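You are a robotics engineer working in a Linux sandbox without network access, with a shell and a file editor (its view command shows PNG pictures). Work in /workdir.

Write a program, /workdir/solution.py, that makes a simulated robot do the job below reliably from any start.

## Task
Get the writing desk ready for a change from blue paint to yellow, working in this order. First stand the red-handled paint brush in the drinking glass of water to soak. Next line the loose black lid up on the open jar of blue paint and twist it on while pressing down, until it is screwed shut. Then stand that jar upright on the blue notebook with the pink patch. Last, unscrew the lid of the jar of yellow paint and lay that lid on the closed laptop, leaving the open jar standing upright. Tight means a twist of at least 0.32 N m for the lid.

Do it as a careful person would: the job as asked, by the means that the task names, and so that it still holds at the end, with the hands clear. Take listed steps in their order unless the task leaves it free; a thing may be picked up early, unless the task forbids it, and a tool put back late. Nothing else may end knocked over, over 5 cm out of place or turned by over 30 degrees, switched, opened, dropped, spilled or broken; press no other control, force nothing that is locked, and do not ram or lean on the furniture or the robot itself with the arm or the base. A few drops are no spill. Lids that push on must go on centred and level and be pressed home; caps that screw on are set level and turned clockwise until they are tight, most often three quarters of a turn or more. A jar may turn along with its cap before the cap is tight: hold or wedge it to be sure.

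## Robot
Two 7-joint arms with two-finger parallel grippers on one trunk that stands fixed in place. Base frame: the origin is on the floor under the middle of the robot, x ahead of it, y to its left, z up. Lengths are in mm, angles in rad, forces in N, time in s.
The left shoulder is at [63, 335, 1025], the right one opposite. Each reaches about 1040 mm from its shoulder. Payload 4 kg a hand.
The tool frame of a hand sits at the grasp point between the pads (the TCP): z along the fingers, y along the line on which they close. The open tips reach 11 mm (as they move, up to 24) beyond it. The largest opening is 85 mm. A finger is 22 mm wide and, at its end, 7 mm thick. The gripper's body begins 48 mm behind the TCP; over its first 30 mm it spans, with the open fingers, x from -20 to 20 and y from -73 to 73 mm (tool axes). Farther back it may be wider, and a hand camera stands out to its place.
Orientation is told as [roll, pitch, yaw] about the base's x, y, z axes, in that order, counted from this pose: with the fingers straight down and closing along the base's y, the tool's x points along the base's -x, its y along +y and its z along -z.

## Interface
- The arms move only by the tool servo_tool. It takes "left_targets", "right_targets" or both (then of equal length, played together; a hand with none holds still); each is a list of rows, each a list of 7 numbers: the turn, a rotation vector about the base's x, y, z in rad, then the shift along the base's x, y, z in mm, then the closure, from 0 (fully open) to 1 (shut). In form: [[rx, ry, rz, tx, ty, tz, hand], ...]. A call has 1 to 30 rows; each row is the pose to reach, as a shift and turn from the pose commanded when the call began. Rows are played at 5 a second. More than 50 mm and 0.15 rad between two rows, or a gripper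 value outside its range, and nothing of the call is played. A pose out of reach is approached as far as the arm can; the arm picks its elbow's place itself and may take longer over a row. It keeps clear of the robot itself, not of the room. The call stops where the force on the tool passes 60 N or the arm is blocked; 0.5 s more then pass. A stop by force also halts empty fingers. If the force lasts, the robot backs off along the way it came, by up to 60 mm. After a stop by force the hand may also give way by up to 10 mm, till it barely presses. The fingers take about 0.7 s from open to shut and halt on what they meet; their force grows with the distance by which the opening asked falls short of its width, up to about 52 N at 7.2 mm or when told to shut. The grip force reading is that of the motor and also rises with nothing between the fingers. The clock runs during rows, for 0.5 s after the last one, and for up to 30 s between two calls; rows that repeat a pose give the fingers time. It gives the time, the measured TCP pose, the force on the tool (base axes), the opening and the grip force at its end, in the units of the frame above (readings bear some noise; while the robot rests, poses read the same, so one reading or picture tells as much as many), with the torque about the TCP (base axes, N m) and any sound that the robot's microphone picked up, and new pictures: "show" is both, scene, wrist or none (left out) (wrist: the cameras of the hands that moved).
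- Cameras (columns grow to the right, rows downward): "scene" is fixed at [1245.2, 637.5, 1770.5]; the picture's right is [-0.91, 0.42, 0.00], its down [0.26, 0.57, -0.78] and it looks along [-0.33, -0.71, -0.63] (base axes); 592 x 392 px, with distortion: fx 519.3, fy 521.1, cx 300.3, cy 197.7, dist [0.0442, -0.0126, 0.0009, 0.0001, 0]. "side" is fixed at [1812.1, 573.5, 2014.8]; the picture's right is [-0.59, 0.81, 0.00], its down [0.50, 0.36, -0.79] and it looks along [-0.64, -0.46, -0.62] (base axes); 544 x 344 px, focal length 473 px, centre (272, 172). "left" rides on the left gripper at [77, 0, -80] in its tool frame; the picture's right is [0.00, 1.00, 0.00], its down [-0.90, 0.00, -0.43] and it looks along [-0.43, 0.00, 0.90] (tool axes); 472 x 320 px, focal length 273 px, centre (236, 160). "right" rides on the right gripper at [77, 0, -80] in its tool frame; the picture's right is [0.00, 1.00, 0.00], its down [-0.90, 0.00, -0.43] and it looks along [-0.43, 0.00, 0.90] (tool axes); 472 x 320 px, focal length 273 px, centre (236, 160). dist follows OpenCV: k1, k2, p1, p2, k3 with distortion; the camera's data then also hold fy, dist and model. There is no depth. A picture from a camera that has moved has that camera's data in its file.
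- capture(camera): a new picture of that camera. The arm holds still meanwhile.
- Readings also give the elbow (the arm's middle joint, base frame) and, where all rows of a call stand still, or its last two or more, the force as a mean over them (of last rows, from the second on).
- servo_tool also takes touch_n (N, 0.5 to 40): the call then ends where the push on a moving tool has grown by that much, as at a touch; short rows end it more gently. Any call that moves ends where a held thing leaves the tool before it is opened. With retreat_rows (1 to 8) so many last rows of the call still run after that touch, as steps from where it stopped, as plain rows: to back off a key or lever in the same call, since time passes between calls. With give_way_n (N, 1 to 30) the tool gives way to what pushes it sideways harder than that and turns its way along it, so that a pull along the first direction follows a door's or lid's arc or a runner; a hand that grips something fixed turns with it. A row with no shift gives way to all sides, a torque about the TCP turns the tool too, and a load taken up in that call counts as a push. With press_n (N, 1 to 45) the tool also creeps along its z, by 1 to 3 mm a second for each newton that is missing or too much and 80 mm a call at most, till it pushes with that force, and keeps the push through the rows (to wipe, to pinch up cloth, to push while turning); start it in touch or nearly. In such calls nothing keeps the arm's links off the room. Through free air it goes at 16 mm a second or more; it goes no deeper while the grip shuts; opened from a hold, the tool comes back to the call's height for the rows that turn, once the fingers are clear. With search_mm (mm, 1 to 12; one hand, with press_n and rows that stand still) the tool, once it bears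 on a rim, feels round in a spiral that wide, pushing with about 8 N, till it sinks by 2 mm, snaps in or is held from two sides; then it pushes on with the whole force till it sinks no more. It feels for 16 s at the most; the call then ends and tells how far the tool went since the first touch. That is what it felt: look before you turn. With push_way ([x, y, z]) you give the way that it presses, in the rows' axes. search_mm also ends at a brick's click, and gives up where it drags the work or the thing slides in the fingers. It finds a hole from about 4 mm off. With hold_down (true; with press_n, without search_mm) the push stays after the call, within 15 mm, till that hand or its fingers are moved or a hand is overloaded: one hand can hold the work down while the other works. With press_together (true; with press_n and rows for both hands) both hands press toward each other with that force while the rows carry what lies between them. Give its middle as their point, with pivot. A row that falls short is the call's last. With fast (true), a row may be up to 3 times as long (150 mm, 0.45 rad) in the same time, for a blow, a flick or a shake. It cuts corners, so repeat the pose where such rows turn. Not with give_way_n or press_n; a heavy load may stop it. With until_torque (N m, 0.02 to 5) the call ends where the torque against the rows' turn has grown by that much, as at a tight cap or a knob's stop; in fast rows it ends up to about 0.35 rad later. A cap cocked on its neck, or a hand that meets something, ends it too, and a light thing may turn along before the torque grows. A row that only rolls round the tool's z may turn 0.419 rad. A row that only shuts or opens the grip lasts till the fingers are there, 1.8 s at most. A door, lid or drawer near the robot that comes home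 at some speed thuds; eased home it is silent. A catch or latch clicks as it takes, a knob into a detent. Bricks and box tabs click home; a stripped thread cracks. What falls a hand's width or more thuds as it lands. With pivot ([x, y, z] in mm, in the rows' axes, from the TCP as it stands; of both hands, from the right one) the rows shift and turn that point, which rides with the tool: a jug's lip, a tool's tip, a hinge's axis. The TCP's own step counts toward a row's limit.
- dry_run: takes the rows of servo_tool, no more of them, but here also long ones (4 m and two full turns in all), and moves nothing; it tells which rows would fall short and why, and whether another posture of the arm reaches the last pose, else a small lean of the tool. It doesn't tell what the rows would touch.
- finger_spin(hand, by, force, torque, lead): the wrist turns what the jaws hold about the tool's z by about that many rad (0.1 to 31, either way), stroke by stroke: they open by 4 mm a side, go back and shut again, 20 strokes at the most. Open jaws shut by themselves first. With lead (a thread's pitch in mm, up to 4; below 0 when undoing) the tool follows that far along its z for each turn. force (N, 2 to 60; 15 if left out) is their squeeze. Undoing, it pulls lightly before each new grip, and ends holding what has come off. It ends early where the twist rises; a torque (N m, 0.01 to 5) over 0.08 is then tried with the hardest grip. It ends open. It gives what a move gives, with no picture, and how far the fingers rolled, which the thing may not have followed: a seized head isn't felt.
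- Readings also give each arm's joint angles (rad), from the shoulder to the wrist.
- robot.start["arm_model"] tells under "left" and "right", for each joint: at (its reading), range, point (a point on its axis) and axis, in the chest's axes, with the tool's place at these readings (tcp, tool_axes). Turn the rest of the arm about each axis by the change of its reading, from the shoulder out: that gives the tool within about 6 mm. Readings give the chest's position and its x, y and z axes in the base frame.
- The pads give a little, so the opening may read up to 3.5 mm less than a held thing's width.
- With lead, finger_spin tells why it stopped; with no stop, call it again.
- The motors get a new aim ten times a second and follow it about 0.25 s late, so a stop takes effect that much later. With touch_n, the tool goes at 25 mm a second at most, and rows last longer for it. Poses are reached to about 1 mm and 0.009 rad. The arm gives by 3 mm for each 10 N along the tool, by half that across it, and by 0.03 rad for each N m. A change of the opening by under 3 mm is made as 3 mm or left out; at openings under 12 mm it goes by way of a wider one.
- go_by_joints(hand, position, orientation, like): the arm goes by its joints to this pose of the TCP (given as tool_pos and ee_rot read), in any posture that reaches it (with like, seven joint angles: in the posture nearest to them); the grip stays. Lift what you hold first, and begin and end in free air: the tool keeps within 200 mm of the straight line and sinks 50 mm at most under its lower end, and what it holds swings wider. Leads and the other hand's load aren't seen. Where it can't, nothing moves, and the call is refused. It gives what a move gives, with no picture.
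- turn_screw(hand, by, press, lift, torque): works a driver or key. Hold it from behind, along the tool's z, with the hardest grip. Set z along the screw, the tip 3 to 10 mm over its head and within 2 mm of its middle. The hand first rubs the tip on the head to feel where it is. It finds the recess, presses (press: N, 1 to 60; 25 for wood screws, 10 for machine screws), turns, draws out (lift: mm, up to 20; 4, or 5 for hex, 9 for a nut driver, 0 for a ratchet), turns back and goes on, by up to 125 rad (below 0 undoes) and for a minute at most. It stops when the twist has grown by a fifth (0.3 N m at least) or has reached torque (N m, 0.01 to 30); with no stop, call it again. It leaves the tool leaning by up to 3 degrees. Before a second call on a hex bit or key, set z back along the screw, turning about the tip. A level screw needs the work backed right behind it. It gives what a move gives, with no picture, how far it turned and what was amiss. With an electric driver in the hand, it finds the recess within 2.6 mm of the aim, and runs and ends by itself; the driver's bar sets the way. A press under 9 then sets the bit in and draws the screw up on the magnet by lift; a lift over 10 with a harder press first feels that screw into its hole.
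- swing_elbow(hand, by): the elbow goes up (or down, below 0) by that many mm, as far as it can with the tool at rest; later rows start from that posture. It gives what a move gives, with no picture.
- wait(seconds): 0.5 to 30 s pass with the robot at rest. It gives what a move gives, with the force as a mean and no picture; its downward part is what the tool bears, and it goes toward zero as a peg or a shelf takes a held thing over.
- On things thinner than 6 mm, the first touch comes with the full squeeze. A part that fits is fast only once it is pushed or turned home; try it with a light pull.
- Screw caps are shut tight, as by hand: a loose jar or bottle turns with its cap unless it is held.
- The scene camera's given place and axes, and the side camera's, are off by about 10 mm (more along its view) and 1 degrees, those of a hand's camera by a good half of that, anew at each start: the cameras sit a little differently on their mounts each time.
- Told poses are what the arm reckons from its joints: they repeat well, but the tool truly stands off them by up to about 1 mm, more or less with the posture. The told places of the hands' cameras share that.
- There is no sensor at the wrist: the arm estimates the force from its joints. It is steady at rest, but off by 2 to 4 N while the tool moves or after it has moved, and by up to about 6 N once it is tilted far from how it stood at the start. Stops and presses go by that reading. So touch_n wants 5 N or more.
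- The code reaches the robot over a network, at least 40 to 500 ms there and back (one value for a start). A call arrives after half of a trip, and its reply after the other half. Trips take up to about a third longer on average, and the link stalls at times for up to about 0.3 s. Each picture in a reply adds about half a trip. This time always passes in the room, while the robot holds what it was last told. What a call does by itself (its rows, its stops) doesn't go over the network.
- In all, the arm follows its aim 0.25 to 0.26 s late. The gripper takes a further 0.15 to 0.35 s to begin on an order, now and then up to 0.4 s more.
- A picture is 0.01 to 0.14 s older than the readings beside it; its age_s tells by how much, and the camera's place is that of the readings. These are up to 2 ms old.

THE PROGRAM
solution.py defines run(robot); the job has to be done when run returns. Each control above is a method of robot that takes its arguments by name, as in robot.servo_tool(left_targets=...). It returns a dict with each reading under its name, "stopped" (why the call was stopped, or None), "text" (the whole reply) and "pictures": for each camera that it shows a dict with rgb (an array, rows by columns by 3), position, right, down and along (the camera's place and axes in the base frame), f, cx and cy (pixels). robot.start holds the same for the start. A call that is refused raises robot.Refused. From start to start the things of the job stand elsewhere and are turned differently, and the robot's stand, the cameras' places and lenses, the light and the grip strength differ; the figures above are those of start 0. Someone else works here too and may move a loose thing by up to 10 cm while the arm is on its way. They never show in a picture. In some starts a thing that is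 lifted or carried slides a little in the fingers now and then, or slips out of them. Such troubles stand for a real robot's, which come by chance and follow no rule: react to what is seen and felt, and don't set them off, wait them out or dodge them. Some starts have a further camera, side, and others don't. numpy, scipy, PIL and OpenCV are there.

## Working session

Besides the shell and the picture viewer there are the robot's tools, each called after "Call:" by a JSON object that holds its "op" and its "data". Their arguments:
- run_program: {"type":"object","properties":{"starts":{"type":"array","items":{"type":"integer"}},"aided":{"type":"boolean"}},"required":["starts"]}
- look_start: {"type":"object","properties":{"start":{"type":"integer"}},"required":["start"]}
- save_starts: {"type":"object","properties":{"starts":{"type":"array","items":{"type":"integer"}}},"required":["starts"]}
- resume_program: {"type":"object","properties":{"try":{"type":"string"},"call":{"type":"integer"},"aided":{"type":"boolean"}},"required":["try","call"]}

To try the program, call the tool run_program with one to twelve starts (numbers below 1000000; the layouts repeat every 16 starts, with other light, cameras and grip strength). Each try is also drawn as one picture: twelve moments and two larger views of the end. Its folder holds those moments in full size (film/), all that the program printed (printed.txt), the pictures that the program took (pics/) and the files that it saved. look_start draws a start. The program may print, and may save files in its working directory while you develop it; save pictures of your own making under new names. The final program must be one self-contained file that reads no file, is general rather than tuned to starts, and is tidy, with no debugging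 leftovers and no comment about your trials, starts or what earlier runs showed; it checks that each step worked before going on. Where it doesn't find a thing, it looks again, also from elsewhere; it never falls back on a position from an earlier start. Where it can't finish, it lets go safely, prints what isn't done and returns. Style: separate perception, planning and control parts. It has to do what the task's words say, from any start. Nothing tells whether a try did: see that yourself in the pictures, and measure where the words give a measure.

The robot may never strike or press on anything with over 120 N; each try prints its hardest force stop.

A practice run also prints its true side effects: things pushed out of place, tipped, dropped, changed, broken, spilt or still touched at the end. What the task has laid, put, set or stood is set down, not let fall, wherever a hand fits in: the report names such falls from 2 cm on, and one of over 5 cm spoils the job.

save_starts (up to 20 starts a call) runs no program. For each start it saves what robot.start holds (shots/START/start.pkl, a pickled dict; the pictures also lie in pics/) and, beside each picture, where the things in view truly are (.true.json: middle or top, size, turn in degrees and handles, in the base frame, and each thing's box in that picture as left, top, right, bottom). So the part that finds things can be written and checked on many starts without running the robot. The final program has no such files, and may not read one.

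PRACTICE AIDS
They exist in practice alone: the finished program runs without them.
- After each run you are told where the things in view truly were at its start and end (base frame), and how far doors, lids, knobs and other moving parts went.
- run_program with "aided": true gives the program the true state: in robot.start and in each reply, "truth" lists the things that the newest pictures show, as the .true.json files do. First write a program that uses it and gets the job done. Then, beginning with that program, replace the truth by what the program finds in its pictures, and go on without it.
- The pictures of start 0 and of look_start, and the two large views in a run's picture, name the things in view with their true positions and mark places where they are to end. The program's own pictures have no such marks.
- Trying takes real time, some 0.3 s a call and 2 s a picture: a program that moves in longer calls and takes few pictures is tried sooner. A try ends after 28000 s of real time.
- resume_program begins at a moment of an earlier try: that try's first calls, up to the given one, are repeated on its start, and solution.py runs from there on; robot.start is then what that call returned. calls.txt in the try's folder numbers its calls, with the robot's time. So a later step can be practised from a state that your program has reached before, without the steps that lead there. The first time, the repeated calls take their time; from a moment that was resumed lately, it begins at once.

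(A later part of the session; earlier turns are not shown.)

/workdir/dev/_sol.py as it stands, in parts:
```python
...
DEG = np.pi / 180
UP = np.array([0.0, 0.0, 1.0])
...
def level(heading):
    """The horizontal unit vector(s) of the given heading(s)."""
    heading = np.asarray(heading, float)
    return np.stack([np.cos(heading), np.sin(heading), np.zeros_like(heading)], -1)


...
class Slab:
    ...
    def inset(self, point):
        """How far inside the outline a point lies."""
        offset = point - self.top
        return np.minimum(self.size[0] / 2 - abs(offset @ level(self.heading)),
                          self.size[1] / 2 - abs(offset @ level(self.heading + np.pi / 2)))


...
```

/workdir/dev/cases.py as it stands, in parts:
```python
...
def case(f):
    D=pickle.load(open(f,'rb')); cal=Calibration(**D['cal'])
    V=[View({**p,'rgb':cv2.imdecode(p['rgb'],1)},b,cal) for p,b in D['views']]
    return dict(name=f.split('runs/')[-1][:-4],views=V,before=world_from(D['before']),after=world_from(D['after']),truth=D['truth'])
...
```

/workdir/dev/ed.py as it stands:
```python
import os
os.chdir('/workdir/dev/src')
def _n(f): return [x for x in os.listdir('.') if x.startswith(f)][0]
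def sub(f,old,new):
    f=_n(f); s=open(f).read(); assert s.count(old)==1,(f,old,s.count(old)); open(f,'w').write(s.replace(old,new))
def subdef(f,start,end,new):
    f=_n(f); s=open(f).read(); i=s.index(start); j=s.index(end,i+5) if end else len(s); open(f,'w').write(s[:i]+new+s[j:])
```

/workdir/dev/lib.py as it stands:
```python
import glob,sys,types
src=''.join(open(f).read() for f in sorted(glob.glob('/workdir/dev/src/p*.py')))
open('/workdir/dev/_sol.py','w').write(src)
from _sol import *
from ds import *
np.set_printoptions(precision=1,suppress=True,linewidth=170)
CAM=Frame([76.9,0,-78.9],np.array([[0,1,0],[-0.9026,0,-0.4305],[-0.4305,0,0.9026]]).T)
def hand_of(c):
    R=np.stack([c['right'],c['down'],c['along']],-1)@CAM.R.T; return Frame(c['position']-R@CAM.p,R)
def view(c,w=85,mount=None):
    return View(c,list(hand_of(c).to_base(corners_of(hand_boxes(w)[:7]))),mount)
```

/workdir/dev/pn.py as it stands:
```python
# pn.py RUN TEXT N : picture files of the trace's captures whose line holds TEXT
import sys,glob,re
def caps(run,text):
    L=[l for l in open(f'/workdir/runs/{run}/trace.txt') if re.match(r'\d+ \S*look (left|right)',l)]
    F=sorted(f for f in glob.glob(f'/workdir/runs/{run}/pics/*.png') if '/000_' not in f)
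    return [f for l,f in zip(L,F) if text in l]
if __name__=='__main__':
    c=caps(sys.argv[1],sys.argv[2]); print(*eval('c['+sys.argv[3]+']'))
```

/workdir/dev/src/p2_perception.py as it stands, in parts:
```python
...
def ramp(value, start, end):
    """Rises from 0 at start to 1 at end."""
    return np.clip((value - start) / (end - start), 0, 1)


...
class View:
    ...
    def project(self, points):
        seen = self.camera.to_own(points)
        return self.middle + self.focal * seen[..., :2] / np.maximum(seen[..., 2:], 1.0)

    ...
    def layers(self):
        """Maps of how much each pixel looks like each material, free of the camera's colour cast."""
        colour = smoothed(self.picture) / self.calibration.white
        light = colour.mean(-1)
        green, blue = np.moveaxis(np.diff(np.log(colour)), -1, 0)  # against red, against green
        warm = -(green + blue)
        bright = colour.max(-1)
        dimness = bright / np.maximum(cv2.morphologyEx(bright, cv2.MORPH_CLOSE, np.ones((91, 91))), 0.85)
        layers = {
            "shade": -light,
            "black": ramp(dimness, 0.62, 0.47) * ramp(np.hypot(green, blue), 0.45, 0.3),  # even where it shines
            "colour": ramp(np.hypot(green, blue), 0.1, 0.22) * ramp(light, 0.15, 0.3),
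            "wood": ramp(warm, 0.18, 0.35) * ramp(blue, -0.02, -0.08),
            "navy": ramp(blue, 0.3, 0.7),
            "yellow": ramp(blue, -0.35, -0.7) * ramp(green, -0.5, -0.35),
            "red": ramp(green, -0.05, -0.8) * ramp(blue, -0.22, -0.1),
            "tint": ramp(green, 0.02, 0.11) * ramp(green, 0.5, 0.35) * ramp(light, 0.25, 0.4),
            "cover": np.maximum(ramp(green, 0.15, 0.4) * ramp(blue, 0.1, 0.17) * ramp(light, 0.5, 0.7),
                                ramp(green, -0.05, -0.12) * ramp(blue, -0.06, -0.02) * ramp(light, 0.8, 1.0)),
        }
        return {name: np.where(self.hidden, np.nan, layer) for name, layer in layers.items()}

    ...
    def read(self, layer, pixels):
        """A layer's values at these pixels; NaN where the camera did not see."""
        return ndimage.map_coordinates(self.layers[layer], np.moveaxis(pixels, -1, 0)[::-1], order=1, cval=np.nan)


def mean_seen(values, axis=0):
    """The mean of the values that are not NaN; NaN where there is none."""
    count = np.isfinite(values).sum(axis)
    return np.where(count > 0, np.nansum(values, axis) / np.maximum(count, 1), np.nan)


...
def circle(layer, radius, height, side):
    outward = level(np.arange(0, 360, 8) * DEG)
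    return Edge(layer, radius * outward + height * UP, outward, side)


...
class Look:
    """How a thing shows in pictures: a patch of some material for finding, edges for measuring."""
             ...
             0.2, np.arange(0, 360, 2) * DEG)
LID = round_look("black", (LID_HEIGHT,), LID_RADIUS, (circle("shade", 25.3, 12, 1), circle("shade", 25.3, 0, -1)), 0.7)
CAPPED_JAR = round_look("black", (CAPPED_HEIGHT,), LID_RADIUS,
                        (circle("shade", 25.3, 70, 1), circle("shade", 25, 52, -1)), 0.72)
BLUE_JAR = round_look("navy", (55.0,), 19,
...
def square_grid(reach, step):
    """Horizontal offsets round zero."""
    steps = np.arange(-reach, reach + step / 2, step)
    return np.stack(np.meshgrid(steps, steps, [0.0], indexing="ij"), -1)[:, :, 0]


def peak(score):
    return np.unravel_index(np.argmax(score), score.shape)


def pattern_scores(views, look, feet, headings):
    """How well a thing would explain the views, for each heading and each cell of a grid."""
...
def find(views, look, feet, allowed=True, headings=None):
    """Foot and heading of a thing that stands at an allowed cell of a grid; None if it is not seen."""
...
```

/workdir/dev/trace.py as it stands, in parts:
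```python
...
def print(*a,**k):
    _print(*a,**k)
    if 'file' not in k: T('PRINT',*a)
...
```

```bash
cd /workdir/dev; python3 - <<'E'
from t11 import *
for f in ['019_start0/survey04','019_start11/survey10','017_start15/survey04']:
    try: c=case(f'/workdir/runs/{f}.pkl')
    except Exception as e: print(e); continue
    caps=[np.array(t['centre'],float) for t in c['truth'] if t['name']=='lid' and t['centre'][2]>830]
    if not caps: print(f,'none'); continue
    top=caps[0]+7*UP
    for v in c['views']:
        g=lambda r:mean_seen(v.read('black',v.project(top+r*level(np.arange(24)*15*DEG))))
        print(f[-18:],np.round([g(8),g(18),g(38)],2).tolist())
E
```

```text
019_start0/survey04 none
9_start11/survey10 [1.0, 1.0, 0.06]
9_start11/survey10 [1.0, 1.0, 0.07]
9_start11/survey10 [0.17, 0.24, 0.14]
9_start11/survey10 [nan, nan, nan]
9_start11/survey10 [nan, nan, nan]
9_start11/survey10 [nan, nan, nan]
017_start15/survey04 none
```

```bash
cd /workdir/dev; python3 - <<'E'
from ed import *
sub('p2','np.ones((91, 91))), 0.85)','np.ones((91, 91))), 0.9) ** 1.5')
sub('p2','ramp(dimness, 0.62, 0.47)','ramp(dimness, 0.6, 0.47)')
E
python3 t11.py 019; python3 t11.py 016
```

```text
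_start0 | 0.79 x0.40@398,143 | 0.72 x0.42@253,92 [0.83]
_start1 | 0.79 x0.58@341,89 | 0.83 x0.58@143,137 [1.0, 0.9]
start10 | 0.80 x0.40@494,263 | 0.86 x0.50@695,134 [0.9]
start11 | 0.73 x0.39@275,371 | 0.80 x0.40@257,92 [0.76]
_start3 | 0.81 x0.40@455,284 | 0.78 x0.49@176,20 [0.92]
_start4 | 0.88 x0.47@343,197 | 0.88 x0.57@143,137 [0.88]
_start7 | 0.79 x0.45@332,176 | 0.68 x0.45@314,161 [0.92]
_start9 | 0.78 x0.37@320,62 | 0.77 x0.59@146,134 [0.99, 0.9]
_start0 | 0.78 x0.33@274,335 | 0.84 x0.46@278,275 []
start15 | 0.89 x0.40@275,377 | 0.69 x0.49@284,320 [0.96]
_start7 | 0.72 x0.40@332,185 | 0.66 x0.43@322,160 [0.91]
```

```bash
cd /workdir/dev; python3 - <<'E'
from ed import *
sub('p2','np.ones((91, 91))), 0.9) ** 1.5','np.ones((91, 91))), 0.85)')
sub('p2','ramp(dimness, 0.6, 0.47)','ramp(dimness, 0.62, 0.47)')
sub('p2','''            "colour": ramp''','''            "gloom": np.where(cv2.dilate(dimness, np.ones((7, 7))) < 0.55, -np.log(light), np.nan),  # shadows on black
            "colour": ramp''')
sub('p2','circle("shade", 25.3, 0, -1)), 0.7)','circle("shade", 25.3, 0, -1)), 0.62)')
sub('p2','circle("shade", 25, 52, -1)), 0.72)','circle("shade", 25, 52, -1)), 0.6)')
E
cat > t12.py <<'E'
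from cases import *
import glob
def halo(x,y):
    r=np.hypot(x,y); return abs(r-30)<4,(r<16)|(abs(r-52)<6)
H=Look("gloom",(4.0,),halo,60,(),0.1)
ims=[]
for r in sorted(glob.glob('/workdir/runs/019*'))+['/workdir/runs/017_start15']:
  for f in [r+'/survey01.pkl',sorted(glob.glob(r+'/survey*.pkl'))[-1]]:
    c=case(f); W=c['after']; feet=W.laptop.top+square_grid(220,3.); ins=W.laptop.inset(feet)
    plan=mean_seen(np.array([v.read('gloom',v.project(feet+4*UP)) for v in c['views']]))
    pl=np.where(ins>8,plan,np.nan); med=np.nanmedian(pl); ims.append(np.uint8(np.clip(128-300*np.nan_to_num(pl-med),0,255)))
cv2.imwrite('/workdir/view/a.png',cv2.resize(np.vstack([np.hstack(ims[0::2]),np.hstack(ims[1::2])]),None,fx=1.4,fy=1.4))
E
python3 t12.py
```

```text
(no output)
```

View /workdir/view/a.png

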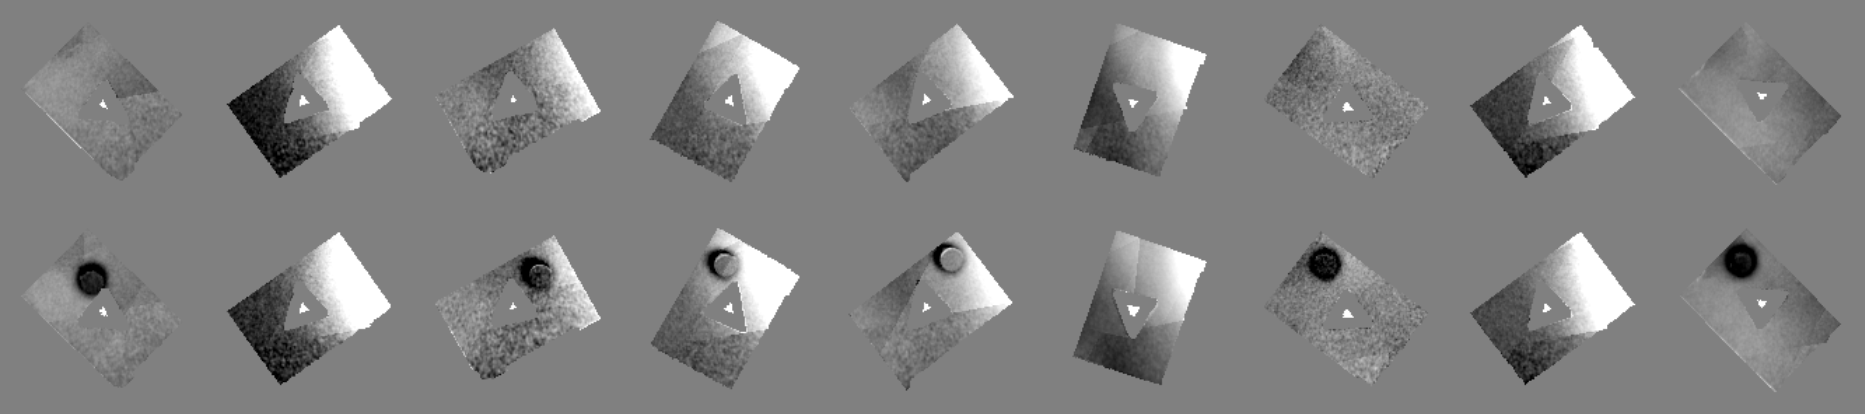

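```bash
cd /workdir/dev; python3 - <<'E'
from ed import *
subdef('p2','        bright = colour.max(-1)','        layers = {','''        bright = colour.max(-1)
        dimness = bright / np.maximum(cv2.morphologyEx(bright, cv2.MORPH_CLOSE, np.ones((91, 91))), 0.85)
        gloom = ramp(light / cv2.morphologyEx(light, cv2.MORPH_CLOSE, np.ones((51, 51))), 0.9, 0.65)
''')
sub('p2','< 0.55, -np.log(light), np.nan)','< 0.55, gloom, np.nan)')
sub('p2','CAPPED_JAR = ','''LID_ON_BLACK = Look("gloom", (6.0,), lambda x, y: (abs(np.hypot(x, y) - 28) < 5, abs(np.hypot(x, y) - 52) < 6), 60,
                    (circle("gloom", 34, 0, 0),), 0.25)
CAPPED_JAR = ''')
E
cat > t12.py <<'E'
from cases import *
import glob
for r in sorted(glob.glob('/workdir/runs/'+sys.argv[1]+'*')):
  o=r[-8:]
  for f in [r+'/survey01.pkl',sorted(glob.glob(r+'/survey*.pkl'))[-1]]:
    c=case(f); W=c['after']; feet=W.laptop.top+square_grid(240,3.); ins=W.laptop.inset(feet)
    S=pattern_scores(c['views'],LID_ON_BLACK,feet,[0.])[0]*(ins>10); g=find(c['views'],LID_ON_BLACK,feet,ins>10)
    o+=f' | {S.max():.2f} {feet[peak(S)][:2]} {g and g[0][:2]} {[t["centre"][:2] for t in c["truth"] if t["name"]=="lid" and abs(t["centre"][2]-785)<3][:1]}'
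  print(o)
E
python3 t12.py 019; python3 t12.py 017_start15
```

```text
9_start0 | 0.43 [1138.1 -326.9] [1145.3 -324.9] [] | 0.64 [1019.  -317.8] [1020.  -317.1] [[1024.0, -314.0]]
9_start1 | 0.49 [1145.6 -190.2] [1144.6 -193.5] [] | 0.44 [1142.3 -190.9] [1133.8 -198.4] []
_start10 | 0.38 [1227.2 -272.6] [1228.2 -274.8] [] | 0.38 [1177.1 -163.9] [1168.4 -160.2] [[1043.0, -136.0]]
_start11 | 0.50 [1023.2  -51.6] [1015.2  -58.6] [] | 0.52 [1018.2  -53.3] [1020.4  -48.3] [[912.0, -128.0]]
9_start3 | 0.40 [ 971.9 -176.4] [ 966.1 -174.9] [] | 0.47 [900.6 -94.8] [896.8 -93.3] [[939.0, -89.0]]
9_start4 | 0.54 [1081.9  -43.1] [1078.2  -36.8] [] | 0.43 [1029.9 -199.1] [1025.4 -204.3] []
9_start7 | 0.51 [ 835.5 -375.9] [ 827.7 -371.4] [] | 0.48 [ 897.3 -363.6] [ 903.6 -363.1] [[899.0, -362.0]]
9_start9 | 0.49 [1172.  -165.6] [1163.5 -158.3] [] | 0.51 [1169.1 -165.6] [1165.8 -169.9] []
_start15 | 0.58 [ 997.8 -216.7] [1002.8 -219.7] [] | 0.59 [ 997.8 -216.4] [1002.5 -221.2] [[956.0, -334.0]]
```

```bash
cd /workdir; wc -l dev/src/*.py
```

```text
  232 dev/src/p1_geometry.py
  430 dev/src/p2_perception.py
  436 dev/src/p3_planning.py
  143 dev/src/p4_control.py
  275 dev/src/p5_skills.py
  140 dev/src/p6_job.py
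 1656 total
```

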